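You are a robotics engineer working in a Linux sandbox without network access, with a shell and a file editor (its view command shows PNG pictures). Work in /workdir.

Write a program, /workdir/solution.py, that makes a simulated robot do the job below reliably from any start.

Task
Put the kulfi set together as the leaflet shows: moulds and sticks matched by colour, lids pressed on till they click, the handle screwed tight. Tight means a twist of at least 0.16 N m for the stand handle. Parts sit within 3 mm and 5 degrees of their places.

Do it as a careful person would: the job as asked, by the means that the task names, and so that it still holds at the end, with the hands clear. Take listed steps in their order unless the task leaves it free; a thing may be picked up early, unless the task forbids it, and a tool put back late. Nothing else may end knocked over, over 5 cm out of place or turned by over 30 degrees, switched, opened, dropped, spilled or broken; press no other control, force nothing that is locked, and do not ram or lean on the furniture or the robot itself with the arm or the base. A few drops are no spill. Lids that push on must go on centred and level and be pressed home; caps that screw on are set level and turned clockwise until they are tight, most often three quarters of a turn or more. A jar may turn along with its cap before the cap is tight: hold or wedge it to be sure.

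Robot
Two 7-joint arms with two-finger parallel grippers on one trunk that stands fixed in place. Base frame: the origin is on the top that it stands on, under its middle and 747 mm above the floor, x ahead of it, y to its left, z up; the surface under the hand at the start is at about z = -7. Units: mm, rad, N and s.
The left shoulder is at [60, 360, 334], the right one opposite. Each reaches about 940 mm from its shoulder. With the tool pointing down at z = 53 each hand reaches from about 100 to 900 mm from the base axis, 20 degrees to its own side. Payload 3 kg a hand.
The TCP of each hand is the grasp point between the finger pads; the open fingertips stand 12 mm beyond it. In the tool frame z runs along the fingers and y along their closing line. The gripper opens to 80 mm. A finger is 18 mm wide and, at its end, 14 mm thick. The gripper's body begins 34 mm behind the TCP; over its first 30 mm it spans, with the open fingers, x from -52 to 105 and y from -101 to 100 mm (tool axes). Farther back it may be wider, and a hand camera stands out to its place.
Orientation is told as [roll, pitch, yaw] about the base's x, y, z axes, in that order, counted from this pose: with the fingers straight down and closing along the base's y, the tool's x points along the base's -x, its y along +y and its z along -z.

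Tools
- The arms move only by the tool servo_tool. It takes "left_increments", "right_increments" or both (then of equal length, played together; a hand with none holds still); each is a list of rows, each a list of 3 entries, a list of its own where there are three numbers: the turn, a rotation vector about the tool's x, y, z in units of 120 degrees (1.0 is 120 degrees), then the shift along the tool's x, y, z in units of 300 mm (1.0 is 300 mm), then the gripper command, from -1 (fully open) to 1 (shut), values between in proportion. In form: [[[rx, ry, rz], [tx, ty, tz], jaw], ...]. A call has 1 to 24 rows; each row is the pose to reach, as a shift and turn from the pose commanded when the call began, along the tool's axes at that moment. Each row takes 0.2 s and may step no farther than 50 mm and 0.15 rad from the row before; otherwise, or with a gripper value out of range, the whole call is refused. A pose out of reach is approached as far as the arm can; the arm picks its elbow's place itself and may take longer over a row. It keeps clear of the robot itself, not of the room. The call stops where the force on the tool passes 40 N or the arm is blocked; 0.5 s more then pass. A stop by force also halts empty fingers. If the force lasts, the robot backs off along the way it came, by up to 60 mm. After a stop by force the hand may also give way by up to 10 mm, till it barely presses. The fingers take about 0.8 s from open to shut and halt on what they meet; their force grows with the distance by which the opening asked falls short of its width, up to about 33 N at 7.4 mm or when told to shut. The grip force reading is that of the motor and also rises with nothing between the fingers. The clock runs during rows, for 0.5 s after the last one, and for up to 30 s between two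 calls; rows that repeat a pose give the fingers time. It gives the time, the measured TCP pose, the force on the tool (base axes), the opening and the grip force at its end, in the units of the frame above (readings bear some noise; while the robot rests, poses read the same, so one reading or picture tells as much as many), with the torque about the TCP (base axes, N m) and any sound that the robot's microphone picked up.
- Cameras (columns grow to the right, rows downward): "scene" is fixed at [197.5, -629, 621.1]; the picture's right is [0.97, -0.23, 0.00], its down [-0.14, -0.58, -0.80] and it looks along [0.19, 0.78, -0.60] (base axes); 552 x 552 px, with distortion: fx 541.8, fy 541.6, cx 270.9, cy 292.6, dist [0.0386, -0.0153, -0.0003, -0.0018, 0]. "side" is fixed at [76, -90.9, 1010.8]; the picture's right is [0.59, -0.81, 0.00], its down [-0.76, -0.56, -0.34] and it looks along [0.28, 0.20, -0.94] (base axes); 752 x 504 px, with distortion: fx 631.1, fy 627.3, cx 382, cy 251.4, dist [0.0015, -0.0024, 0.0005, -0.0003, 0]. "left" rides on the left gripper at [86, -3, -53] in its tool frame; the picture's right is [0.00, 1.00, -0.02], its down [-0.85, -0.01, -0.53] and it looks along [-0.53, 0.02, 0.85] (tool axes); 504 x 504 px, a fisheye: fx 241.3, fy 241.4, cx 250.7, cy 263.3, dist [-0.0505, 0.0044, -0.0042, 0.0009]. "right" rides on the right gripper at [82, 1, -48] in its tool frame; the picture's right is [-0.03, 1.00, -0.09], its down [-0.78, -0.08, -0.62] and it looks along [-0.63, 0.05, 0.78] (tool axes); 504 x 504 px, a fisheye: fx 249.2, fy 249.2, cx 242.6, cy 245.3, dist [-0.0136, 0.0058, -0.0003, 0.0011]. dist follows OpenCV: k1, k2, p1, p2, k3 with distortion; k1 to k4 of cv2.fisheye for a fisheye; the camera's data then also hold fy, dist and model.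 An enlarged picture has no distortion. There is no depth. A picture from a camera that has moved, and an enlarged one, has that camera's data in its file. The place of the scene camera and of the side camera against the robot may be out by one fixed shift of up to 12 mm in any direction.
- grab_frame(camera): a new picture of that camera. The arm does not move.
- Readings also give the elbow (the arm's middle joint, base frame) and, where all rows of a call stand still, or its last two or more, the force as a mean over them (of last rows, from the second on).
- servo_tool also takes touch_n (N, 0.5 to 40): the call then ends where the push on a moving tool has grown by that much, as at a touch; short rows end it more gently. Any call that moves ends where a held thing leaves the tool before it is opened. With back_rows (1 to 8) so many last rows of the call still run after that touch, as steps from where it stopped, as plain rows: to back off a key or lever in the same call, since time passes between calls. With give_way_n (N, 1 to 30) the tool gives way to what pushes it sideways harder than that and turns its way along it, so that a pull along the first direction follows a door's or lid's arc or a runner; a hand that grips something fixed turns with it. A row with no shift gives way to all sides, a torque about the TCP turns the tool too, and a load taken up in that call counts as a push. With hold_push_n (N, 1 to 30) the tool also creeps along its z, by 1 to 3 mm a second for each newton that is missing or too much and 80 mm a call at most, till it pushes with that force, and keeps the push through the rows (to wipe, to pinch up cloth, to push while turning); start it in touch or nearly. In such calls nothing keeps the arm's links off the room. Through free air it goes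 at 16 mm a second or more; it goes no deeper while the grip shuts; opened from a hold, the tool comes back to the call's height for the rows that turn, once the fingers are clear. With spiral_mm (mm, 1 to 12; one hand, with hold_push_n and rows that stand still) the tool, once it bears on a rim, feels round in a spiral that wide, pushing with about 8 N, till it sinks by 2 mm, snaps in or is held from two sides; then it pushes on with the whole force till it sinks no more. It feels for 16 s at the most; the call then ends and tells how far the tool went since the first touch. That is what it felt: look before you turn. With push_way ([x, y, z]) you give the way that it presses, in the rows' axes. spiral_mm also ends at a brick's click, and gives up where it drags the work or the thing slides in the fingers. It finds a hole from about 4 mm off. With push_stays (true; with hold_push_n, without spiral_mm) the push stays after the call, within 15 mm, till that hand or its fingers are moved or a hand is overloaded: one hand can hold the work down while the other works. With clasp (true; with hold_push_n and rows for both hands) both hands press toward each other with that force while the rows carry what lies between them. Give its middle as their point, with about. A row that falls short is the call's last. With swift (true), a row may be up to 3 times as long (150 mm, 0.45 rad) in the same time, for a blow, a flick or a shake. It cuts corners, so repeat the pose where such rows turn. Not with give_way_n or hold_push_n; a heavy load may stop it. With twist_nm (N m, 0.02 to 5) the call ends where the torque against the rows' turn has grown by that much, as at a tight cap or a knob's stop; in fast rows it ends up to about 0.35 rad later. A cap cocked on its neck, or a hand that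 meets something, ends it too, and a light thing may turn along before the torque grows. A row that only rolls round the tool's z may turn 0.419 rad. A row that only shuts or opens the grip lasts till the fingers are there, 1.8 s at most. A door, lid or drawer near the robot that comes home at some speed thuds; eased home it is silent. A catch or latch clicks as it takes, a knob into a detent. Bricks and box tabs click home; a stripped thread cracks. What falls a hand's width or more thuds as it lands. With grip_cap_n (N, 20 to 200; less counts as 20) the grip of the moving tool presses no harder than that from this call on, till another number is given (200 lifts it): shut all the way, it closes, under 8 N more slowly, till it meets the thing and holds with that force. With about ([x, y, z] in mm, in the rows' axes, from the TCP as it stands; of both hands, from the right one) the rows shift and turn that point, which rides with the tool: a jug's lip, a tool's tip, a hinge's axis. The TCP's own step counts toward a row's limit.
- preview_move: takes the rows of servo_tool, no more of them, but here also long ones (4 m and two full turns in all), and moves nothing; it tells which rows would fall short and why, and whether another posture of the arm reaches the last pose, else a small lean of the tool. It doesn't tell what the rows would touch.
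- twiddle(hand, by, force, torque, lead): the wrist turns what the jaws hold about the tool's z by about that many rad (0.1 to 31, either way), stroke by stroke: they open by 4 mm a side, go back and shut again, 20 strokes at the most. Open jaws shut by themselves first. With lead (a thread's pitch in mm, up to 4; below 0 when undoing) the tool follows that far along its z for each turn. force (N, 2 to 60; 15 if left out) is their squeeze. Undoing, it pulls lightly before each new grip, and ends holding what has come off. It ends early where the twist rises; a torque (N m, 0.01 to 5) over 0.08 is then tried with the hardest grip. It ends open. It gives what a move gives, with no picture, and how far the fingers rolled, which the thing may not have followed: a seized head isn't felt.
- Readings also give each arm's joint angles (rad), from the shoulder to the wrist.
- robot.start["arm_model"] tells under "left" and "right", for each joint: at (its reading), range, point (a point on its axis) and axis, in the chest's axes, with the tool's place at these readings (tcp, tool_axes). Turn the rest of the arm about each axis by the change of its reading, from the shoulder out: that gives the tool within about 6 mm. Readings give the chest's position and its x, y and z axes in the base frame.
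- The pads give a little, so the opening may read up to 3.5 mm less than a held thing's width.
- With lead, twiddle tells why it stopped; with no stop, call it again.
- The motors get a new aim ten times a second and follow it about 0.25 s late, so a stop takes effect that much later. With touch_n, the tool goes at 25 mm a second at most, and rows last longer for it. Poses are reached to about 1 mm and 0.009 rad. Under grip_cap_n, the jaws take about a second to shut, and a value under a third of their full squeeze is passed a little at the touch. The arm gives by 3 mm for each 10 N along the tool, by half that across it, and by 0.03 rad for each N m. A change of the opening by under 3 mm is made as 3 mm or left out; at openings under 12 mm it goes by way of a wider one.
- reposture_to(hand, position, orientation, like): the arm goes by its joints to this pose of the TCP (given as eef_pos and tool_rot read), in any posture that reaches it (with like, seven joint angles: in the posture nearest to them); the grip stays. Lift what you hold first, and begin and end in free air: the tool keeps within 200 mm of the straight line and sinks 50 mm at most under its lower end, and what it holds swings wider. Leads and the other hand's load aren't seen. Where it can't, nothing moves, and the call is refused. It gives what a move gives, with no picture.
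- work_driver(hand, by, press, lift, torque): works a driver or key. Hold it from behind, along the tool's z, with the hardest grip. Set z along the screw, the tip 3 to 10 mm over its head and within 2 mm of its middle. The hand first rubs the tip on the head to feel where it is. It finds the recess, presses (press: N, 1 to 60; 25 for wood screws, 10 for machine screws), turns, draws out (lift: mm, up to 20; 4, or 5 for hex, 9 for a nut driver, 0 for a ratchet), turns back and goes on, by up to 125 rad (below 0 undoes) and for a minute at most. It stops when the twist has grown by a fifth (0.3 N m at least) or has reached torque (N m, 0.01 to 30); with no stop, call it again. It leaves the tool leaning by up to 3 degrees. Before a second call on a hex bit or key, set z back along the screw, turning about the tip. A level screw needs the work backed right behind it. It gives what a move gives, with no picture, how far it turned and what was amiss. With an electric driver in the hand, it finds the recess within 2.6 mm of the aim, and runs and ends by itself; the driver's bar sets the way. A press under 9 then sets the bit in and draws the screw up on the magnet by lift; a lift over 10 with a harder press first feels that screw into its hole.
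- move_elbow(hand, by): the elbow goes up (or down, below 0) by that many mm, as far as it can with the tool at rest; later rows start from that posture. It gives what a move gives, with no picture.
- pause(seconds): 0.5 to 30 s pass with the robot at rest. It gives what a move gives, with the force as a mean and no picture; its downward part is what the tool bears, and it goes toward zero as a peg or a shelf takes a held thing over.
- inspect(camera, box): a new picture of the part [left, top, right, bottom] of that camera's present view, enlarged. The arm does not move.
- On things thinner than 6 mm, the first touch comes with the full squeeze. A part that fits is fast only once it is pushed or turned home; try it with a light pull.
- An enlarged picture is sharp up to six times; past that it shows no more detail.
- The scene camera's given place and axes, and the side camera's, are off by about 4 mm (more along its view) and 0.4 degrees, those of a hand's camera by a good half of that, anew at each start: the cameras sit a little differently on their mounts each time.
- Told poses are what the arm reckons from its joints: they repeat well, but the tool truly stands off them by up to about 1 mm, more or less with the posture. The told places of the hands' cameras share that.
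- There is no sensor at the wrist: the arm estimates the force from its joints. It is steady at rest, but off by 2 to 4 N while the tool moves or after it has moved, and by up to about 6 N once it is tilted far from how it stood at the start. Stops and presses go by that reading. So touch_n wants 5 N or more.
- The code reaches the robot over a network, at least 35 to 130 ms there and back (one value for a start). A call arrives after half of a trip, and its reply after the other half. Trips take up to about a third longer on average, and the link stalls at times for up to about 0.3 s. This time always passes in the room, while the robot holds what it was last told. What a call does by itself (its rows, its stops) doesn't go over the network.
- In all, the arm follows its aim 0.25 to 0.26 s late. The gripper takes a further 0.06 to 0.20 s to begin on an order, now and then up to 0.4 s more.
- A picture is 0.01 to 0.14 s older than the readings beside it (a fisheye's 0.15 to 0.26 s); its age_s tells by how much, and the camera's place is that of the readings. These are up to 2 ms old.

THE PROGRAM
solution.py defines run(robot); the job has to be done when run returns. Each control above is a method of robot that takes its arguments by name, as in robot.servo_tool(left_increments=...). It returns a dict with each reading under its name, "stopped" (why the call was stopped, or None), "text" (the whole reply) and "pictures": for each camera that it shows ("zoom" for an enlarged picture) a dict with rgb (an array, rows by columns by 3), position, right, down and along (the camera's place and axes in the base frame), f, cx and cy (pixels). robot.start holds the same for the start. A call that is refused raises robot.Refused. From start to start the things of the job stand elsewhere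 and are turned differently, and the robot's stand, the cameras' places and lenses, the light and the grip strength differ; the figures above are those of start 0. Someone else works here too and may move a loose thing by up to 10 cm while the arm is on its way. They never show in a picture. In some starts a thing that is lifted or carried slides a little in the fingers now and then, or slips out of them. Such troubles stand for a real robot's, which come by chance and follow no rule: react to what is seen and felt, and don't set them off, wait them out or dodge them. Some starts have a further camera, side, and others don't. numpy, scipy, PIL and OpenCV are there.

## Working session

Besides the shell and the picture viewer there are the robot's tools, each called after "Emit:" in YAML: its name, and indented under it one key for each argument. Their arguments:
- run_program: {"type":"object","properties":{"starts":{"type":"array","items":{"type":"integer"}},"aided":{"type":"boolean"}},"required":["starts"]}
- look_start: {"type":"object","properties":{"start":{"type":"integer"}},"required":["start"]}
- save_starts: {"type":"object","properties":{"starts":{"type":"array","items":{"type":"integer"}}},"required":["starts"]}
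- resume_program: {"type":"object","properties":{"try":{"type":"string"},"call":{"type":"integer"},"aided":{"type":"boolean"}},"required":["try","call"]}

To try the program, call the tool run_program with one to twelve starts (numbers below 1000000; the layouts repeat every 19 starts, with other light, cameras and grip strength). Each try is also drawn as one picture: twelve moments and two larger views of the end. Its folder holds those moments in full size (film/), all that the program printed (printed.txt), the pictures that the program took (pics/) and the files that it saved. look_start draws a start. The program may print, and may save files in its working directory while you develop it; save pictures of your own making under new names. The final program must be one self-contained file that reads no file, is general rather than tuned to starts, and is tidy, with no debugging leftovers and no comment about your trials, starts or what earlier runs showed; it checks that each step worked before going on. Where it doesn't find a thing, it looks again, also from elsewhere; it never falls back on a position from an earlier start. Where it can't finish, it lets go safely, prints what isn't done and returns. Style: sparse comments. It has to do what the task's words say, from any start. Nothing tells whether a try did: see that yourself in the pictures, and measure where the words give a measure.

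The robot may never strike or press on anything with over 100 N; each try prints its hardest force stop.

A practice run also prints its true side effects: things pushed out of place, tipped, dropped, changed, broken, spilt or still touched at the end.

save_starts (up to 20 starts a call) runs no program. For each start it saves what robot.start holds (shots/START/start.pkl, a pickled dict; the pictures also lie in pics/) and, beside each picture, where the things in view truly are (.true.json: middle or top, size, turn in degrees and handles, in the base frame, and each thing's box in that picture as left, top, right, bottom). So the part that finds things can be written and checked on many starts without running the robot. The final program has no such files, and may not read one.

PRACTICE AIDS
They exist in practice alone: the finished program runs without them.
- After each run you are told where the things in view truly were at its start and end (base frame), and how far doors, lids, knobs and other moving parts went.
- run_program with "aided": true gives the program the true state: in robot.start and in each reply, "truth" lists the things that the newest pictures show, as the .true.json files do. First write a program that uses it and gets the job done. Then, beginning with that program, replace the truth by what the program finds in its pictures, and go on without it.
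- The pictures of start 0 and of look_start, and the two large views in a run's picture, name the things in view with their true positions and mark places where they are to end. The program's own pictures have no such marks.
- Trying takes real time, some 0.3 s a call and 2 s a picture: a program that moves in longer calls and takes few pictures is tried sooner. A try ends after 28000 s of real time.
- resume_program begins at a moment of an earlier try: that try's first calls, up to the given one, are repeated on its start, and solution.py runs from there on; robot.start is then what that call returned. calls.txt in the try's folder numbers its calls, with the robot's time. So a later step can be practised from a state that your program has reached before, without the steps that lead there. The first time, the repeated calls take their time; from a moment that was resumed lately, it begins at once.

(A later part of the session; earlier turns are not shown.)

```bash
cd /workdir && cat dev/c_arm.py dev/d_plan.py
```

```text
class Chain:
    """An arm's joints. It tells which poses the arm reaches with its elbow up."""

    def __init__(self, model, chest):
        self.home = np.array(model["at"])
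        self.low, self.high = np.array(model["range"]).T
        self.points, self.lines = np.array(model["point"]) + chest, unit(np.array(model["axis"]))
        self.tcp, self.tool = np.array(model["tcp"]) + chest, np.array(model["tool_axes"]).T
        self.shoulder = self.points[0]

    def forward(self, joints):
        """Tool places and axes, and the joints' points and lines, for rows of joint angles."""
        rotation, shift = np.tile(np.eye(3), (len(joints), 1, 1)), np.zeros((len(joints), 3))
        points, lines = [], []
        for point, line, angles in zip(self.points, self.lines, (joints - self.home).T):
            points.append(rotation @ point + shift)
            lines.append(rotation @ line)
            rotation = rotation @ turn(np.outer(angles, line))
            shift = points[-1] - rotation @ point
        return rotation @ self.tcp + shift, rotation @ self.tool, np.stack(points, 1), np.stack(lines, 1)

    def inverse(self, places, axes):
        """Joint angles for the poses, and the ease of each: below 0 is out of reach, 1 is far from all limits."""
        centring = np.array([0, 0, 40, 0, 10, 0])
        aim = places - 200 * axes[:, :, 2] - self.shoulder
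        joints = np.tile([0, 0.1, 0, 2.2, 0, 0.9, (self.low[6] + self.high[6]) / 2], (len(places), 1))
        joints[:, 0] = self.lines[0, 2] * np.arctan2(aim[:, 1], aim[:, 0])
        for _ in range(14):
            place, tool, points, lines = self.forward(joints)
            miss = np.c_[places - place, 200 * (axes - tool)[:, :, 2]]
            slopes = np.dstack([np.cross(lines, place[:, None] - points),
                                200 * np.cross(lines, tool[:, None, :, 2])])[:, :6]
            pull = slopes @ miss[..., None] - (centring * joints[:, :6])[..., None]
            step = np.linalg.solve(slopes @ slopes.swapaxes(1, 2) + np.diag(centring + 5), pull)[..., 0]
            joints[:, :6] += step / np.maximum(np.abs(step).max(1, keepdims=True) / 0.4, 1)
        rest = tool.swapaxes(1, 2) @ axes
        joints[:, 6] += np.arctan2(rest[:, 1, 0], rest[:, 0, 0]) * np.sign(self.lines[6] @ self.tool[:, 2])
        wrist = np.linalg.norm(points[:, 5] - self.shoulder, axis=1)
        spare = np.minimum(joints - self.low, self.high - joints)
        ease = np.min([(wrist - 224) / 40, (680 - wrist) / 50, (joints[:, 5] + 0.2) / 0.3, (joints[:, 1] + 0.95) / 0.2,
                       (0.7 - np.abs(joints[:, 2])) / 0.3, (1.4 - np.abs(joints[:, 4])) / 0.5,
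                       (spare[:, [0, 1, 6]].min(1) - 0.3) / 0.4], axis=0)
        return joints, np.where(np.linalg.norm(miss, axis=1) < 1, np.minimum(ease, 1), -1)

    def wrist_points(self, joints):
        """The middles of balls that hold the wrist's housings and the forearm's end."""
        _, _, points, lines = self.forward(joints)
        offsets = self.lines[0, 2] * np.array([[0, 0], [0, 70], [-80, 65], [-170, 20]])
        return points[:, 5:6] + offsets @ lines[:, 4:6]


def box_points(low, high, spacing):
    """Points on the faces of a box."""
    counts = np.ceil((high - low) / spacing).astype(int) + 1
    points = np.stack(np.meshgrid(*map(np.linspace, low, high, counts)), axis=-1).reshape(-1, 3)
    return points[((points == low) | (points == high)).any(1)]


def picture_pose(picture):
    axes = np.c_[picture["right"], picture["down"], picture["along"]]
    return np.array(picture["position"], float), turn(rotvec(axes))


class Arm:
    """One arm with its gripper and camera. `place` and `axes` follow the pose that is commanded."""

    def __init__(self, robot, side):
        self.robot, self.side = robot, side
        self.chain = Chain(robot.start["arm_model"][side], np.array(robot.start["chest position"]))
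        self.outward = np.sign(self.chain.shoulder[1])
        self.read(robot.start)
        self.place, self.axes = self.measured
        self.opening = 80.0
        self.held = self.grip = self.other = None
        self.rest_place = self.chain.shoulder + 480 * X
        self.clicked = False
        self.lens = robot.start["pictures"][side]
        position, axes = picture_pose(self.lens)
        self.eye, self.eye_axes = self.axes.T @ (position - self.place), self.axes.T @ axes
        self.eye_error = np.zeros(6)

    def read(self, reply):
        self.reply = reply
        self.measured = (np.array(reply[self.side + "_eef_pos"], float),
                         Rotation.from_euler("xyz", reply[self.side + "_tool_rot"]).as_matrix() @ TOOL_DOWN)
        self.width, self.joints = reply[self.side + "_width"], np.array(reply[self.side + "_joint angles"])

    def call(self, control, **arguments):
        try:
            self.read(getattr(self.robot, control)(**arguments))
        except self.robot.Refused as refusal:
            raise Trouble(f"{control} was refused: {refusal}") from refusal
        self.clicked |= "snap" in self.reply["text"]
        if self.held and self.width < self.grip.width / 2:
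            lost, self.held = self.held, None
            self.place, self.axes = self.measured
            raise Trouble(f"the {lost} slipped out of the fingers")

    @lru_cache(maxsize=None)
    def surface(self, opening):
        """Points on the fingers and on the rest of the hand, in the tool frame."""
        boxes = hand_boxes(opening)
        fingers = [box_points(low, high, 6) for low, high in boxes[:8]]
        rest = [box_points(low, high, 11) for low, high in boxes[8:]]
        housing = self.eye - 12 * self.eye_axes[:, 2]
        rest.append(housing + box_points(np.full(3, -14.0), np.full(3, 14.0), 7) @ self.eye_axes.T)
        rest += [box_points(point - 7, point + 7, 14) for point in np.linspace([30, 0, -92], housing, 7)]
        rest += [circle(-UP * back, UP, 50, 20)[0] for back in range(130, 261, 26)]
        return np.vstack(fingers), np.vstack(rest)

    def reach(self, places, axes):
        """Joint angles and ease for the poses, with the other arm at its rest place."""
        joints, ease = self.chain.inverse(places, axes)
        other = np.linspace(self.other.chain.shoulder, self.other.rest_place, 3)
        for point, least in ((-207 * UP, [190, 190, 275]), (self.eye, [155, 120, 165]),
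                             (100 * Y - 80 * UP, [140, 110, 160]), (-100 * Y - 80 * UP, [140, 110, 160])):
            away = np.linalg.norm(((places + axes @ point)[:, None] - other)[..., :2], axis=2)
            ease = np.minimum(ease, (away - least).min(1) / 30)
        return joints, ease

    def carried(self, pose=None):
        """The held part in the base frame."""
        place, axes = pose or (self.place, self.axes)
        return self.held.at(place + axes @ self.held.foot, axes @ self.held.axis)

    def attach(self, part, pose):
        place, axes = pose
        self.held = part.at(axes.T @ (part.foot - place), axes.T @ part.axis)

    def send(self, poses, **options):
        """Plays one call's rows. Tells whether it was stopped."""
        rows = [[(rotvec(self.axes.T @ axes) / np.radians(120)).tolist(),
                 (self.axes.T @ (place - self.place) / 300).tolist(), 1 - float(self.opening) / 40]
                for place, axes in poses]
        self.call("servo_tool", **{self.side + "_increments": rows}, **options)
        stopped = bool(self.reply["stopped"])
        self.place, self.axes = self.measured if stopped else poses[-1]
        return stopped

    def line(self, place, axes, step=40.0):
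        spin = rotvec(axes @ self.axes.T)
        count = int(1.5 * max(np.linalg.norm(place - self.place) / step, np.linalg.norm(spin) / 0.14)) + 1
        return [(self.place + share * (place - self.place), turn(share * spin) @ self.axes) for share in eased(count)]

    def follow(self, poses):
        """Moves through free air and checks that the hand arrived. If not, it backs away along its path."""
        path = [(self.place, self.axes)] + poses
        for first in range(0, len(poses), 22):
            self.send(poses[first:first + 22])
            why = self.reply["stopped"]
            shift, spin = self.measured[0] - self.place, rotvec(self.measured[1] @ self.axes.T)
            if why or np.linalg.norm(shift) > 8 or np.linalg.norm(spin) > 0.06:
                self.place, self.axes = self.measured
                gaps = [np.linalg.norm(place - self.place) + 100 * np.linalg.norm(axes - self.axes) for place, axes in path]
                back = max([row for row in range(np.argmin(gaps)) if gaps[row] > 60], default=0)
                self.send(self.line(*path[back])[:22])
                raise Trouble(f"the {self.side} arm did not get there ({why or 'out of reach'})")
            self.place, self.axes = self.place + 0.4 * shift, turn(0.3 * spin) @ self.axes

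    def move(self, place, axes=None, step=40.0):
        self.follow(self.line(place, self.axes if axes is None else axes, step))

    def feel(self, place, force=8.0, gentle=0.0):
        """Goes straight to `place`, slowly over the last `gentle` mm. Tells whether a touch ended the move."""
        start, axes = self.place, self.axes
        length, way = np.linalg.norm(place - start), unit(place - start)
        quick = max(length - gentle, 0)
        marks = np.r_[np.linspace(0, quick, int(np.ceil(quick / 45)) + 1)[1:],
                      np.linspace(quick, length, min(int((length - quick) / 1.3), 15) + 2)[1:]]
        touched = self.send([(start + mark * way, axes) for mark in marks], touch_n=force)
        if touched:
            self.place, self.axes = start + way * (way @ (self.measured[0] - start)), axes
        return touched

    def untwist(self):
        """Takes up the same pose with the elbow up."""
        joints = self.chain.inverse(self.place[None], self.axes[None])[0][0]
        self.call("reposture_to", hand=self.side, position=self.place.tolist(), like=joints.tolist(),
                  orientation=Rotation.from_matrix(self.axes @ TOOL_DOWN).as_euler("xyz").tolist())
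        self.place, self.axes = self.measured

    def twiddle(self, angle, torque):
        self.call("twiddle", hand=self.side, by=angle, force=20, torque=torque, lead=THREAD_LEAD * np.sign(angle))
        (self.place, self.axes), self.opening = self.measured, self.width

    def set_jaws(self, opening):
        self.opening = opening
        self.send([(self.place, self.axes)] * 2)

    def view(self, picture):
        position, axes = picture_pose(picture)
        tool = axes @ self.eye_axes.T
        grey = np.median(self.lens["rgb"][GRIPPER_IN_PICTURE].reshape(-1, 3), axis=0) + 1
        return View(picture, position + axes @ self.eye_error[:3], axes @ turn(self.eye_error[3:]),
                    (position - tool @ self.eye, tool), self.width, grey)

    def settle(self):
        self.call("pause", seconds=0.6)

    def look(self):
        """The camera's whole view, once the arm is still."""
        self.settle()
        self.lens = self.robot.grab_frame(camera=self.side)["pictures"][self.side]
        return self.view(self.lens)

    def zoom(self, thing, margin=7):
        """An enlarged view of the thing."""
        place, axes = self.measured
        camera = Camera(self.lens, place + axes @ self.eye, axes @ self.eye_axes)
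        pixels = camera.project(thing.hull()[:, None] + margin * np.vstack([np.eye(3), -np.eye(3)])).reshape(-1, 2)
        half = np.clip(np.ptp(pixels, axis=0).max() / 2, 36, 200)
        middle = np.clip((pixels.min(0) + pixels.max(0)) / 2, half, camera.size - half - 1)
        box = [int(v) for v in np.r_[middle - half, middle + half]]
        return self.view(self.robot.inspect(camera=self.side, box=box)["pictures"]["zoom"])


# `foot` is the part's foot in the tool frame, `lean` the angle about the tool's y from its -z to the part's axis.
# A final grip can bring the part home; the others only serve to set it down elsewhere.
# With `lands`, the fingertips feel for what is under them before they close.
Grip = namedtuple("Grip", "foot lean width final lands")
Approach = namedtuple("Approach", "cost place axes")
Transfer = namedtuple("Transfer", "cost arm grip part start")
GRASP_PLAY, RELEASE_PLAY = 7.0, 3.0
FINGERTIP, PAD_MIDDLE, PAD_HALF_WIDTH = 12.0, 3.3, 9.0
# Height and radius at which a part is taken, from its top end and from its foot.
GRIP_SITES = {"handle": [(77.8, 16.6), (8, 10.6)], "mould": [(75.2, 21.25), (10, 15.2)],
              "lid": [(5.2, 24.05), (5.2, 24.05)], "stick": [(96, 6.5), (100, 6.5)]}


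def grips(part):
    """The ways to take the part from above as it stands or lies."""
    found = []
    if part.kind == "lid" and part.tilt < 0.7:
        found.append(Grip((0, 0, FINGERTIP + 11.8 * part.scale + 0.5), 0.0, 14.4 * part.scale, True, True))
    floor = part.hull()[:, 2].min()
    for slant in np.radians(np.arange(-48, 49, 12 if part.upright else 6)):
        for lean in [slant] if part.upright else [slant - part.tilt, slant + part.tilt]:
            from_foot = abs(lean) > 1.8
            level, radius = part.scale * np.array(GRIP_SITES[part.kind][int(from_foot)])
            corner = np.array([-PAD_HALF_WIDTH * np.clip(slant / 0.4, -1, 1), 0, FINGERTIP - PAD_MIDDLE])
            drop = PAD_HALF_WIDTH * abs(np.sin(slant)) + corner[2] * np.cos(slant)
            room = (part.foot + level * part.axis)[2] - floor - 0.8
            contact = PAD_MIDDLE * UP + max(1 - room / drop, 0) * corner
            final = {"handle": lean == 0, "lid": False}.get(part.kind, not from_foot)
            foot = np.round(contact - level * UP @ tool_axes(0, lean), 2)
            found.append(Grip(tuple(foot), lean, 2 * radius, final, room < drop))
    return found


class Relief:
    """Height maps, in 1 mm cells, of the things on the table, with the limits of the work area round `middle`."""

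    CORNER, SHAPE = np.array([0, -1000]), (800, 2000)
    MARGINS = (0.5, 1.8, 3, 5, 8, 13)
    PENALTIES = np.array([np.inf, 8, 4.5, 2.5, 1.2, 0.4, 0])
    HALF_WIDTH, FAR, CEILING, WRIST = 590, 145, 345, 78
    ROBOT = np.array([(60, 360, 115), (60, -360, 115), (0, 0, 120), (-1000, 0, 1050)])

    def __init__(self, middle, bodies, far=0.0):
        self.middle, self.bodies, self.layers = middle, bodies, {}
        self.far = max(middle[0] + self.FAR, far)

    def layer(self, beside, above):
        if (beside, above) not in self.layers:
            discs = []
            for body in self.bodies:
                levels = np.union1d(body.levels, np.arange(0, body.height, 6))
                radii = np.interp(levels, body.levels, body.radii)
                centres = body.foot + np.outer(levels, body.axis)
                discs.append(np.c_[centres[:, :2] - self.CORNER, radii + beside,
                                   centres[:, 2] + radii * np.hypot(*body.axis[:2]) + above])
            heights = np.full(self.SHAPE, self.middle[2] - 3, np.float32)
            for x, y, radius, top in sorted(np.vstack(discs), key=lambda disc: disc[3]):
                cv2.circle(heights, (round(y), round(x)), round(radius), float(top), -1)
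            self.layers[beside, above] = heights.ravel()
        return self.layers[beside, above]

    def cells(self, points):
        x, y = np.moveaxis(np.rint(points[..., :2] - self.CORNER).astype(int), -1, 0)
        return np.ravel_multi_index((x, y), self.SHAPE, mode="clip")

    def backdrop(self, points):
        """A slope that lies over the leaflet, which leans back behind the stand."""
        return self.middle[2] + np.clip((points[..., 0] - self.far) / 0.4, 0, 260)

    def admits(self, points):
        """Whether each set of points keeps off the robot's columns and the sides of the work area."""
        clear = [(np.hypot(points[..., 0] - x, points[..., 1] - y) > radius).all(-1) for x, y, radius in self.ROBOT]
        return np.all(clear, axis=0) & (np.abs(points[..., 1] - self.middle[1]).max(-1) < self.HALF_WIDTH)

    def headroom(self, points):
        """How far each set of points has to rise to pass well over everything near it."""
        needed = np.maximum(self.layer(100, 15)[self.cells(points)], self.backdrop(points) + 15)
        return (needed - points[..., 2]).max(-1)

    def wrist_room(self, balls):
        """The height by which each set of the wrist's balls is clear."""
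        below = np.maximum(self.layer(self.WRIST - 10, 0)[self.cells(balls)], self.backdrop(balls + 40 * X) + 10)
        return (balls[..., 2] - self.WRIST - below).min(-1)

    def penalty(self, fingers, rest):
        """The cost of the hand's nearness to things, for each of several poses."""
        points = np.concatenate([fingers, rest], axis=1)
        cells, heights = self.cells(points), points[..., 2]
        kept = sum((self.layer(margin, margin)[cells] < heights).all(1) for margin in self.MARGINS)
        over_slope = np.where(points[..., 0] > self.far - 20, heights - self.backdrop(points), np.inf).min(1)
        inside = (over_slope > -3) & (rest[..., 2].min(1) > self.middle[2] + 18) & self.admits(rest)
        return np.where(inside, self.PENALTIES[kept] + np.clip(1 - over_slope / 80, 0, 1), np.inf)


class Planner:
    """Chooses arms, grips and tool poses for one state of the table.

    Goals map poses of a part to the cost of going on from there, which is 0 for a seat.
    """

    def __init__(self, arms, middle, bodies, failures):
        self.arms, self.middle, self.bodies, self.failures = arms, middle, bodies, failures
        self.approaches, self.layers = {}, {}

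    def relief(self, part):
        """The relief without the part and what it sits on."""
        others = [body for body in self.bodies if body is not part and
                  (body.kind == "plate" or not part.upright or np.linalg.norm((body.centre - part.centre)[:2]) > 8)]
        relief = Relief(self.middle, others, part.hull()[:, 0].max() + 20)
        if len(others) == len(self.bodies):
            relief.layers = self.layers
        return relief

    def weigh(self, arm, part, grip, relief):
        spins = np.radians(np.arange(0, 360, 7.5)) + np.arctan2(part.axis[1], part.axis[0])
        axes = turn(swing(UP, part.axis)) @ turn(np.outer(spins, UP)) @ tool_axes(0, grip.lean)
        places = part.foot - axes @ grip.foot
        roll = np.abs(axes[:, 2, 1])
        cost = np.where(roll < (0.15 if grip.lands else 0.3), np.arccos(-axes[:, 2, 2].clip(-1, 1)) + 4 * roll, np.inf)
        rows = np.flatnonzero(cost < np.inf)
        play = GRASP_PLAY if part in self.bodies else RELEASE_PLAY
        cost[rows] += relief.penalty(*(places[rows, None] + points @ axes[rows].swapaxes(1, 2)
                                       for points in arm.surface(grip.width + play)))
        rows = np.flatnonzero(cost < np.inf)
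        if len(rows):
            lifts = np.array([0, 70, 170])[:, None, None] * UP
            joints, ease = arm.reach((places[rows] + lifts).reshape(-1, 3), np.tile(axes[rows], (len(lifts), 1, 1)))
            joints, ease = joints[:len(rows)], ease.reshape(len(lifts), -1).min(0)
            balls = arm.chain.wrist_points(joints)
            aside = relief.HALF_WIDTH - 50 - np.abs(balls[..., 1] - self.middle[1]).max(1)
            ease = np.min([ease, relief.wrist_room(balls) / 15, aside / 20], axis=0)
            cost[rows] += np.where(ease > 0, 1.5 * (1 - ease) ** 2 + 0.15 * np.abs(joints[:, 6]), np.inf)
        for culprit, failed in self.failures:
            alike = np.exp(-((axes - failed.axes) ** 2).sum((1, 2)))
            cost += (culprit is arm) * (np.linalg.norm(places - failed.place, axis=1) < 25) * (1 + 4 * alike)
        best = cost.argmin()
        return Approach(cost[best], places[best], axes[best])

    def options(self, part, pairs):
        """The best approach to the part for each pair of arm and grip."""
        relief = self.relief(part)
        for arm, grip in pairs:
            if (arm, part, grip) not in self.approaches:
                self.approaches[arm, part, grip] = self.weigh(arm, part, grip, relief)
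        return [self.approaches[arm, part, grip] for arm, grip in pairs]

    def transfer(self, part, goals):
        """The cheapest way to bring the part to one of the goals."""
        pairs = [(arm, grip) for arm in self.arms for grip in grips(part)
                 if (grip.final or any(goals.values())) and not (arm.held and part in self.bodies)]
        starts = dict(zip(pairs, self.options(part, pairs)))
        best = Transfer(np.inf, None, None, part, None)
        for goal in sorted(goals, key=goals.get):
            fitting = [pair for pair in pairs
                       if (pair[1].final or goals[goal]) and starts[pair].cost + goals[goal] < best.cost]
            for pair, end in zip(fitting, self.options(goal, fitting)):
                if starts[pair].cost + end.cost + goals[goal] < best.cost:
                    best = Transfer(starts[pair].cost + end.cost + goals[goal], *pair, part, starts[pair])
        return best

    def extended(self, goals, stopovers):
        """The goals together with those stopovers from which one of them can be reached."""
        costs = {spot: 4 + self.transfer(spot, goals).cost for spot in stopovers}
        return {**goals, **{spot: cost for spot, cost in costs.items() if cost < np.inf}}

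    def delivery(self, arm, goals):
        """The cheapest goal for the part that the arm holds, as (cost, goal, approach)."""
        ends = [(self.options(goal, [(arm, arm.grip)])[0], goal) for goal in goals if arm.grip.final or goals[goal]]
        return min([(end.cost + goals[goal], goal, end) for end, goal in ends] + [(np.inf, None, None)],
                   key=lambda option: option[0])
```

```bash
cd /workdir && cat dev/e_job.py
```

```text
class Bench:
    """What is known of the table, and the ways to get about on it and to look at it."""

    def __init__(self, robot):
        self.arms = left, right = Arm(robot, "left"), Arm(robot, "right")
        left.other, right.other = right, left
        self.parked = set()
        self.stand = None
        self.middle = np.array([300.0, 0.0, 0.0])
        self.loose, self.unsure, self.mistakes, self.sockets, self.views = [], [], [], [], []
        self.secured = set()

    def bodies(self):
        if not self.views:
            return [Body("unknown", None, 1, self.middle)]
        return self.stand.solids() + self.loose + self.sockets

    def travel(self, arm, place, axes):
        """Takes the hand up and over everything, to the pose or to the lowest safe place above it."""
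        relief = Relief(self.middle, self.bodies())
        points = np.vstack(arm.surface(80) + ((arm.held.hull(),) if arm.held else ()))
        ceiling = self.middle[2] + relief.CEILING
        place = place + UP * np.clip(relief.headroom(place + points @ axes.T), 0, ceiling - place[2])
        change = arm.chain.inverse(place[None], axes[None])[0][0] - arm.joints
        joints = arm.joints + np.outer(np.linspace(0, 1, 41), change)
        places, turns = arm.chain.forward(joints)[:2]
        safe = places[:, 2] + np.maximum(relief.headroom(places[:, None] + points @ turns.swapaxes(1, 2)),
                                         30 - relief.wrist_room(arm.chain.wrist_points(joints)))
        pace = max(np.linalg.norm(np.diff(places, axis=0), axis=1).max() / 36,
                   np.linalg.norm(rotvec(turns[1:] @ turns[:-1].swapaxes(1, 2)), axis=1).max() / 0.13)
        first, last = np.clip([arm.place[2], place[2]], safe.max(), ceiling)
        shares = eased(int(1.5 * (40 * pace + abs(last - first) / 100)) + 2)
        places, turns = arm.chain.forward(arm.joints + np.outer(shares, change))[:2]
        places[:, 2] = first + shares * (last - first)
        self.parked.discard(arm)
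        arm.follow(arm.line(np.r_[arm.place[:2], first], arm.axes, 30))
        arm.follow(list(zip(places, turns)))
        arm.move(place, axes, 30)

    def park(self, arm):
        if arm not in self.parked:
            self.travel(arm, arm.rest_place, TOOL_DOWN)
            self.parked.add(arm)

    def bring(self, arm, place, axes):
        self.park(arm.other)
        if abs(arm.joints[2]) > 1.05:
            self.travel(arm, np.array([440, arm.outward * 250, 320.0]), TOOL_DOWN)
            arm.untwist()
        self.travel(arm, np.array(place, float), axes)

    def overview(self, arm):
        if not arm.held and arm.opening < 80:
            arm.set_jaws(80)
        view = arm.look()
        view.mask_hand([arm.carried(view.tool)] if arm.held else [])
        return view

    def bounds(self):
        return (110, self.middle[0] + 300), (self.middle[1] - 600, self.middle[1] + 600)

    def spot_stand(self, views):
        """Finds the stand in these pictures. Tells whether it did."""
        moves = freedom([3, 3, 0 if self.stand else 10], [0, 0, 0.04])
        fits = [fit_outline([view], guess, moves) for view in views
                for guess in (search_stand(view, self.bounds(), self.stand), self.stand) if guess]
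        fits = [fit for fit in fits if fit[1] > 0.6 and sorted(fit[0].colours) == sorted(2 * RING_COLOURS)]
        if fits:
            best = max(fits, key=lambda fit: fit[1])[0]
            steps = np.rint(rotvec((self.stand or best).axes @ best.axes.T)[2] * 3 / np.pi) + np.arange(-1, 2)
            turned = [best.moved(0, UP * step * np.pi / 3, best.foot) for step in steps]
            self.stand = max(turned, key=lambda stand: colour_match(views, stand))
        return bool(fits)

    def find_stand(self):
        self.stand = None
        for ahead, aside in ((420, 200), (480, 300), (380, 140)):
            views = []
            for arm in sorted(self.arms, key=lambda arm: arm.outward * arm.place[1]):
                self.travel(arm, np.array([ahead, arm.outward * aside, 280.0]), tool_axes(0, 0.35))
                views.append(self.overview(arm))
            if self.spot_stand(views):
                break
        else:
            raise Trouble("the stand is nowhere to be seen")
        self.middle = self.stand.foot
        for arm, least in zip(self.arms, (350, 470)):
            x, y, _ = arm.chain.shoulder
            aside = arm.outward * max(arm.outward * self.middle[1] + 470, least)
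            arm.rest_place = np.array([x + np.sqrt(420 ** 2 - min((aside - y) ** 2, 1.2e5)), aside, 300])

    def vantage_poses(self, arm, point, count):
        """Tool poses from which the camera sees the point in ways as different as can be."""
        yaw, pitch, distance = (v.ravel() for v in np.meshgrid(np.radians(np.arange(0, 360, 15)),
                                                               [-0.15, 0.2, 0.45], [200, 300]))
        axes = np.array([tool_axes(*angles) for angles in zip(yaw, pitch)])
        places = point - distance[:, None] * (axes @ arm.eye_axes[:, 2]) - axes @ arm.eye
        points = places[:, None] + np.vstack(arm.surface(80)) @ axes.swapaxes(1, 2)
        relief = Relief(self.middle, self.bodies())
        places[:, 2] += np.maximum(relief.headroom(points), 0)
        joints, ease = arm.reach(places, axes)
        rows = np.flatnonzero((ease > 0.3) & relief.admits(points) & (points[..., 0].max(1) < relief.far + 110))
        if len(rows) < count:
            return []
        traits = np.c_[axes.reshape(-1, 9), 3 * pitch, distance / 80][rows]
        chosen = [0]
        while len(chosen) < count:
            chosen.append(np.linalg.norm(traits[:, None] - traits[chosen], axis=2).min(1).argmax())
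        return [(places[row], axes[row]) for row in sorted(rows[chosen], key=lambda row: joints[row, 6])]

    def calibrate(self):
        """Measures the stand's place and size, and the errors of the hand cameras' given places."""
        sightings = []
        for arm in self.arms:
            for pose in self.vantage_poses(arm, self.stand.centre, 6):
                self.bring(arm, *pose)
                rough, _ = fit_outline([arm.look()], self.stand, freedom([6, 6, 8], [0, 0, 0.03]))
                view = arm.zoom(rough)
                stand, quality = fit_outline([view], rough, freedom([2, 2, 3], [0.02] * 3))
                if quality > 0.6:
                    self.stand = rough
                    sightings.append((self.arms.index(arm), view, stand.ring_centres()))
        if min(Counter(sighting[0] for sighting in sightings)[index] for index in range(2)) < 4:
            raise Trouble("the stand's rings can't be made out")
        self.stand, errors = adjust(self.stand, sightings)
        self.middle = self.stand.foot
        for arm, error in zip(self.arms, errors):
            arm.eye_error = error

    def wanted(self):
        """How many parts of each kind and colour have to lie about."""
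        counts = Counter((kind, self.stand.seat(kind, ring).colour) for kind in ORDER for ring in self.stand.vacant(kind))
        return counts - Counter((arm.held.kind, arm.held.colour) for arm in self.arms if arm.held)

    def survey(self):
        """Looks over the whole table and finds the stand and the loose parts."""
        views = []
        for ahead, offsets in ((70, (390, 240, 90)), (170, (430, 300, 160, 30))):
            for arm in sorted(self.arms, key=lambda arm: arm in self.parked):
                for offset in offsets[::-1] if arm not in self.parked else offsets:
                    place = [max(self.middle[0], 310) + ahead, self.middle[1] + arm.outward * offset, 260]
                    self.bring(arm, place, tool_axes(0, 0.35))
                    views.append(self.overview(arm))
            if self.spot_stand(views):
                standing, self.unsure = find_parts(views, self.wanted(), self.stand, self.bounds(), self.mistakes)
                self.loose, self.views = standing + self.unsure, views
                for part in standing:
                    self.note_socket(part)
                if len(self.loose) == sum(self.wanted().values()):
                    break
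        if self.views is not views:
            raise Trouble("the stand is nowhere to be seen")

    def note_socket(self, part):
        """A stick that stands on the tray does so in a socket."""
        if part.kind == "stick" and part.upright and part.foot[2] < self.middle[2] + 12:
            self.sockets = [socket for socket in self.sockets if np.linalg.norm(socket.foot - part.foot) > 20]
            self.sockets.append(Body("socket", None, part.scale, part.foot + 25 * (part.axis - UP)))

    def examine(self, guess):
        """Measures from several sides a part that seems to have fallen."""
        arm = min(self.arms, key=lambda arm: (not self.vantage_poses(arm, guess.centre, 3), bool(arm.held),
                                              abs(np.linalg.norm(guess.centre - arm.chain.shoulder) - 560)))
        views = []
        for pose in self.vantage_poses(arm, guess.centre, 3):
            self.bring(arm, *pose)
            self.overview(arm)
            views.append(arm.zoom(guess, 25))
            views[-1].mask_hand([arm.carried(views[-1].tool)] if arm.held else [])
        self.loose.remove(guess)
        self.unsure.remove(guess)
        search = PartSearch(views or self.views, guess.at(self.stand.foot), self.bodies())
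        options = search.refined([(0.7, guess)] + search.tumbled(guess.centre[:2, None] + [-55, 55]))
        score, part = max(options, key=lambda option: option[0])
        if score < 0.65:
            self.mistakes.append(guess)
            raise Trouble(f"what looked like the {guess} is something else")
        self.book(part)

    def book(self, part):
        """Enters a part that has been measured as home or as loose."""
        ring = self.stand.ring_at(part)
        seat = self.stand.seat(part.kind, ring)
        level = min(part.height, self.stand.scale * ENTRY_HEIGHT["stick"] - (seat.foot - self.stand.foot)[2])
        miss = part.foot + level * (part.axis - UP) - seat.foot
        if (np.hypot(*miss[:2]) < 3.2 and abs(miss[2]) < 2.2 and part.colour == seat.colour
                and ring in self.stand.ready(part.kind)
                and (part.kind in ("mould", "stick") or (part.kind, ring) in self.secured)):
            self.stand.fitted.add((part.kind, ring))
        else:
            self.loose.append(part)

    def locate(self, arm, part, error, lean=0.003):
        """Measures a part from close by."""
        view = arm.zoom(part)
        blockers = [body for body in self.bodies() if not body.resembles(part)]
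        blockers += [arm.carried(view.tool)] if arm.held else []
        if part.upright:
            lean = max(lean, 0.02) if part.kind == "stick" else lean
            moves = freedom([error, error, error / 2], [lean, lean, 0])
        else:
            moves = freedom([error, error, 0.4], [0.01, 0.01, 0.04])
        found, quality = fit_outline([view], part, moves, blockers)
        if quality < 0.5:
            self.mistakes.append(part)
            raise Trouble(f"the {part} is not where it was")
        return found

    def locate_stand(self, arm, view, error):
        blockers = self.loose + ([arm.carried(view.tool)] if arm.held else [])
        stand, quality = fit_outline([view], self.stand, freedom([error, error, 0], [0, 0, error / 60]), blockers)
        if quality < 0.5:
            raise Trouble("the stand is not where it was")
        self.stand = stand

    def locate_held(self, arm):
        """Measures how the part sits in the fingers. Tells whether it has slid in them."""

        def fit(view, part, slack):
            place, axes = view.tool
            if part.kind == "mould":
                view = view.unsquashed(np.clip((arm.width + 1.8) / arm.grip.width, 0.94, 1))
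            moves = freedom([1.0 * slack, 0.3, 1.5 * slack], [0.008, 0.025 * slack, 0.008], axes)
            return fit_outline([view], part, moves, pivot=place + PAD_MIDDLE * axes[:, 2]) + (view.tool,)

        view = arm.zoom(arm.carried(arm.measured))
        part, quality, tool = fit(view, arm.carried(view.tool), 1)
        if quality < 0.72:
            view = arm.look()
            place, axes = view.tool
            before = arm.carried(view.tool)
            guesses = [before.moved(-slide * before.axis, 0 * UP, place).moved(0, angle * axes[:, 1], place)
                       for angle in np.arange(-0.8, 0.9, 0.2) for slide in np.arange(0, before.height / 3, 10)]
            rough = max((fit(view, guess, 3.5) for guess in guesses), key=lambda result: result[1])[0]
            again = fit(arm.zoom(rough), rough, 1.5)
            if again[1] > quality + 0.08:
                part, quality, tool = again
        if quality < 0.4:
            return False
        arm.attach(part, tool)
        lean = np.arctan2(arm.held.axis[0], -arm.held.axis[2])
        planned = arm.held.at(arm.grip.foot, UP @ tool_axes(0, arm.grip.lean))
        slid = np.linalg.norm(arm.held.top - planned.top) > 3 or arm.held.axis @ planned.axis < np.cos(0.07)
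        if slid:
            arm.grip = arm.grip._replace(foot=tuple(arm.held.foot), lean=lean)
        return slid


class Job(Bench):
    """The steps of the assembly."""

    MOST_TROUBLES, MOST_STEPS = 25, 130
    HOVER = {"handle": 25, "mould": 25, "lid": 38, "stick": 14}

    def __init__(self, robot):
        super().__init__(robot)
        self.attempt, self.failures = [], []
        self.steps = iter(range(self.MOST_STEPS))

    def planner(self):
        return Planner(self.arms, self.middle, self.bodies(), self.failures)

    def free_spots(self, part):
        """Flat places, the roomiest first, where the part can be set down."""
        x, y, z = self.middle
        grid = ground_grid(((150, x + 190), (y - 420, y + 420)), 2, z)
        spots = grid[roughness(self.views, grid, part.radii[0] + 13) < 0.035]
        spots = spots[(spots[:, 0] > 190) & (spots[:, 0] < x + 150) & (np.abs(spots[:, 1] - y) < 380)]
        others = [body for body in self.bodies() if body is not part]
        room = np.min([np.linalg.norm(spots[:, None, :2] - body.hull()[:, :2], axis=2).min(1) for body in others], axis=0)
        room[np.linalg.norm((spots - self.stand.foot)[:, :2], axis=1) < self.stand.radius] = 0
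        chosen = []
        while len(chosen) < 16 and room.max(initial=0) > part.radius + 8:
            chosen.append(spots[room.argmax()] + UP * TRAY_FLOOR / 2)
            room[np.linalg.norm(spots - chosen[-1], axis=1) < 45] = 0
        return chosen

    def goal_sets(self, planner, part):
        """Ever wider choices of where to bring the part: its seats, places to stand it, places to lay it."""
        seats = (self.stand.seat(part.kind, ring) for ring in self.stand.ready(part.kind))
        goals = {seat: 0.0 for seat in seats if seat.colour == part.colour}
        yield goals
        spots = feet = self.free_spots(part)
        if part.kind == "stick":
            feet = [socket.foot for socket in self.sockets if not any(map(part.at(socket.foot).resembles, self.loose))]
        goals = planner.extended(goals, [part.at(foot) for foot in feet])
        yield goals
        bearings = [] if part.kind == "lid" else np.radians(np.arange(0, 360, 45))
        yield planner.extended(goals, [part.laid(spot, bearing) for spot in spots[:6] for bearing in bearings])

    def choose(self, kind):
        """The easiest transfer of a part of this kind, by way of stopovers where no arm can do it in one go."""
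        planner = self.planner()
        choices = {part: self.goal_sets(planner, part) for part in self.loose if part.kind == kind}
        if not choices:
            raise Trouble(f"no further {kind} is to be seen")
        for good_enough in (7, 18, np.inf):
            best = min((planner.transfer(part, next(goals)) for part, goals in choices.items()),
                       key=lambda plan: plan.cost + 4 * plan.part.upright)
            if best.cost < good_enough:
                return best
        raise Trouble(f"no {kind} can be reached")

    def fetch(self, plan):
        arm, grip, part = plan.arm, plan.grip, plan.part
        self.attempt = [(arm, plan.start)]
        self.bring(arm, plan.start.place, plan.start.axes)
        arm.set_jaws(grip.width + GRASP_PLAY)
        arm.clicked = False

        def aim():
            rotation = turn(swing(plan.part.axis, part.axis))
            place = part.foot + rotation @ (plan.start.place - plan.part.foot)
            arm.move(np.r_[place[:2], arm.place[2]], rotation @ plan.start.axes)
            return place

        arm.look()
        part = self.locate(arm, part, 4)
        hover = np.r_[aim()[:2], part.hull()[:, 2].max() + FINGERTIP + 18]
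        if arm.place[2] > hover[2] + 1 and arm.feel(hover):
            raise Trouble(f"the hand met something above the {part}")
        arm.settle()
        part = self.locate(arm, part, 2)
        place = aim()
        if arm.feel(place - 3 * grip.lands * UP, 6 if grip.lands else 8, gentle=9 if grip.lands else 4):
            if arm.place[2] > place[2] + 4:
                raise Trouble(f"the hand met something beside the {part}")
            arm.move(arm.place + 0.6 * UP)
        arm.set_jaws(0)
        if not -6 < arm.width - grip.width < 3:
            arm.set_jaws(grip.width + GRASP_PLAY)
            raise Trouble(f"the fingers missed the {part}")
        self.loose.remove(plan.part)
        self.note_socket(part)
        arm.grip = grip
        arm.attach(part, arm.measured)
        arm.held = arm.held.at(arm.held.foot * [1, 0, 1], unit(arm.held.axis * [1, 0, 1]))
        ring = self.stand.ring_at(part)
        rest = self.stand.seat(part.kind, ring).foot - part.foot
        if part.kind in ("handle", "lid") and grip.final and np.hypot(*rest[:2]) < 4 and -rest[2] < self.depth(part) - 3:
            if self.push_home(arm, arm.place + rest * UP):
                return self.finish(arm, ring)
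        arm.move(arm.place + 40 * (part.axis if part.upright else UP), step=12)

    def deliver(self, arm):
        planner = self.planner()
        for goals, good_enough in zip(self.goal_sets(planner, arm.held), (4, 14, np.inf)):
            cost, goal, end = planner.delivery(arm, goals)
            if cost < good_enough:
                break
        else:
            raise Trouble(f"there is no place for the {arm.held}")
        self.attempt = [(arm, end)]
        self.bring(arm, end.place, end.axes)
        view = arm.look()
        if self.locate_held(arm):
            return
        if goals[goal]:
            self.set_down(arm, goal)
        else:
            ring = self.stand.ring_at(goal)
            self.locate_stand(arm, view, 4)
            self.fit_in(arm, ring)

    def align(self, arm, goal):
        """Brings the held part in line above `goal`. Gives the tool's place once the part is down there."""
        axes = turn(swing(arm.carried().axis, goal.axis)) @ arm.axes
        place = goal.foot - axes @ arm.held.foot
        arm.move(place + UP * (arm.carried().foot - goal.foot)[2], axes, 10)
        return place

    def release(self, arm):
        part, arm.held = arm.carried(arm.measured), None
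        self.loose.append(part)
        arm.set_jaws(arm.grip.width + RELEASE_PLAY)
        arm.move(np.r_[arm.place[:2], part.hull()[:, 2].max() + FINGERTIP + 25], step=15)
        return self.loose.pop()

    def set_down(self, arm, spot):
        if arm.feel(self.align(arm, spot) + (45 if spot.kind == "stick" else 25) * UP):
            raise Trouble(f"something is in the way of the {spot}")
        arm.settle()
        self.locate_held(arm)
        place = self.align(arm, spot)
        if not arm.feel(place - 8 * UP, 6, gentle=16) or arm.place[2] > place[2] + 6:
            raise Trouble(f"the {spot} found no flat place")
        arm.move(arm.place + 0.3 * UP)
        self.loose.append(spot.at(self.release(arm).foot, spot.axis))

    def depth(self, part):
        """How far a part goes into its seat."""
        return self.stand.scale * (ENTRY_HEIGHT[part.kind] - SEAT_HEIGHT[part.kind])

    def target(self, arm, kind, ring):
        """The seat of the held part, measured on what it goes into."""
        if kind not in HOSTS:
            self.locate_stand(arm, arm.zoom(self.stand), 1.5)
            return self.stand.seat(kind, ring)
        seat, host = self.stand.seat(kind, ring), self.stand.seat(HOSTS[kind], ring)
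        self.stand.fitted.remove((host.kind, ring))
        found = self.locate(arm, host, 1.5)
        self.stand.fitted.add((host.kind, ring))
        return seat.at(seat.foot + (found.top - host.top) * [1, 1, 0])

    def fit_in(self, arm, ring):
        seat = self.stand.seat(arm.held.kind, ring)
        hover = self.align(arm, seat) + UP * (self.depth(seat) + self.HOVER[seat.kind])
        if arm.place[2] > hover[2] + 1 and arm.feel(hover):
            raise Trouble(f"something is in the way of the {seat}")
        for _ in range(3):
            arm.settle()
            if self.locate_held(arm):
                return
            if self.push_home(arm, self.align(arm, self.target(arm, seat.kind, ring))):
                return self.finish(arm, ring)
            arm.move(np.r_[arm.place[:2], hover[2]], step=15)
        raise Trouble(f"the {seat} does not go in")

    def push_home(self, arm, place):
        """Lowers the held part into its seat by touch. Tells whether it got there."""
        kind, depth = arm.held.kind, self.depth(arm.held)
        if not arm.feel(place - 7 * UP, 6, gentle=min(depth, 6) + 13):
            return False
        short = arm.place[2] - place[2]
        if kind == "handle":
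            return short < depth - 3
        if kind == "lid":
            for force in (24, 31, 36):
                if arm.clicked or short > depth - 1:
                    break
                arm.feel(arm.place - 19 * UP, force, gentle=19)
            return arm.clicked or arm.place[2] - place[2] < 0.8
        if kind == "stick" and short < depth - 8:
            arm.feel(place - 10 * UP, 14, gentle=19)
            return arm.place[2] - place[2] < 2.5
        return short < 1.6

    def finish(self, arm, ring):
        """Lets go of a part that has gone into its seat, and checks that it is home."""
        kind = arm.held.kind
        if kind == "handle":
            self.screw_tight(arm)
        else:
            self.secured.add((kind, ring))
            self.release(arm)
        self.loose.append(self.stand.seat(kind, ring))
        self.locate_stand(arm, arm.look(), 4)
        part = self.locate(arm, self.stand.seat(kind, ring), 2, lean=0.03)
        self.loose.pop()
        self.book(part)

    def screw_tight(self, arm):
        upright = turn(swing(arm.axes[:, 2], -UP)) @ arm.axes
        knob = arm.carried().foot[2] + GRIP_SITES["handle"][0][0] * self.stand.scale + PAD_MIDDLE
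        centred = np.r_[self.stand.foot[:2], knob]
        arm.held = None
        if np.linalg.norm(centred - arm.place) > 2 or arm.axes[2, 2] > -np.cos(0.03):
            arm.set_jaws(arm.grip.width + GRASP_PLAY)
            arm.move(centred, upright, 10)
        for _ in range(4):
            arm.twiddle(12, TIGHT_TORQUE)
            if arm.reply["stopped"]:
                break
        if "torque asked" in (arm.reply["stopped"] or ""):
            self.secured.add(("handle", None))
        arm.move(arm.place + 45 * UP, step=15)

    def assemble(self):
        self.survey()
        for _ in self.steps:
            kinds = [kind for kind in ORDER if self.stand.vacant(kind)]
            if not kinds:
                return
            unsure = [part for part in self.unsure if part.kind == kinds[0]]
            loaded = [arm for arm in self.arms if arm.held and arm.held.kind == kinds[0]]
            if unsure:
                self.examine(unsure[0])
            elif loaded:
                self.deliver(loaded[0])
            else:
                self.fetch(self.choose(kinds[0]))

    def put_aside(self, arm):
        spots = self.free_spots(arm.held)
        poses = [arm.held.at(spot) for spot in spots if arm.held.kind != "stick"]
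        poses += [arm.held.laid(spot, bearing) for spot in spots[:4] for bearing in np.radians(np.arange(0, 360, 60))]
        cost, goal, end = self.planner().delivery(arm, {pose: 1 if pose.upright else 5 for pose in poses})
        if cost < np.inf:
            self.bring(arm, end.place, end.axes)
            self.set_down(arm, goal)
        elif spots:
            spot = spots[arm.reach(spots + 100 * UP, np.tile(TOOL_DOWN, (len(spots), 1, 1)))[1].argmax()]
            self.bring(arm, spot, TOOL_DOWN)
            arm.feel(spot, 6)
            self.release(arm)

    def leave(self):
        """Empties the hands and takes them clear."""
        for arm in sorted(self.arms, key=lambda arm: arm in self.parked):
            for step in [self.put_aside] * 2 + [self.park] * 2:
                if arm.held or step == self.park:
                    try:
                        step(arm)
                    except Trouble as trouble:
                        print(f"While leaving: {trouble}.")

    def run(self):
        calibrated = False
        for _ in range(self.MOST_TROUBLES):
            try:
                if not calibrated:
                    self.find_stand()
                    self.calibrate()
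                    calibrated = True
                self.assemble()
                break
            except Trouble as trouble:
                print(f"Looking again: {trouble}.")
                self.failures, self.attempt = self.failures + self.attempt, []
        self.leave()
        if not calibrated:
            print("Not done: the stand could not be measured, so no part is fitted.")
            return
        missing = [str(self.stand.seat(kind, ring)) for kind in ORDER for ring in self.stand.vacant(kind)]
        print(f"Not done: {', '.join(missing)}." if missing else "The kulfi set is assembled.")


def run(robot):
    Job(robot).run()
```

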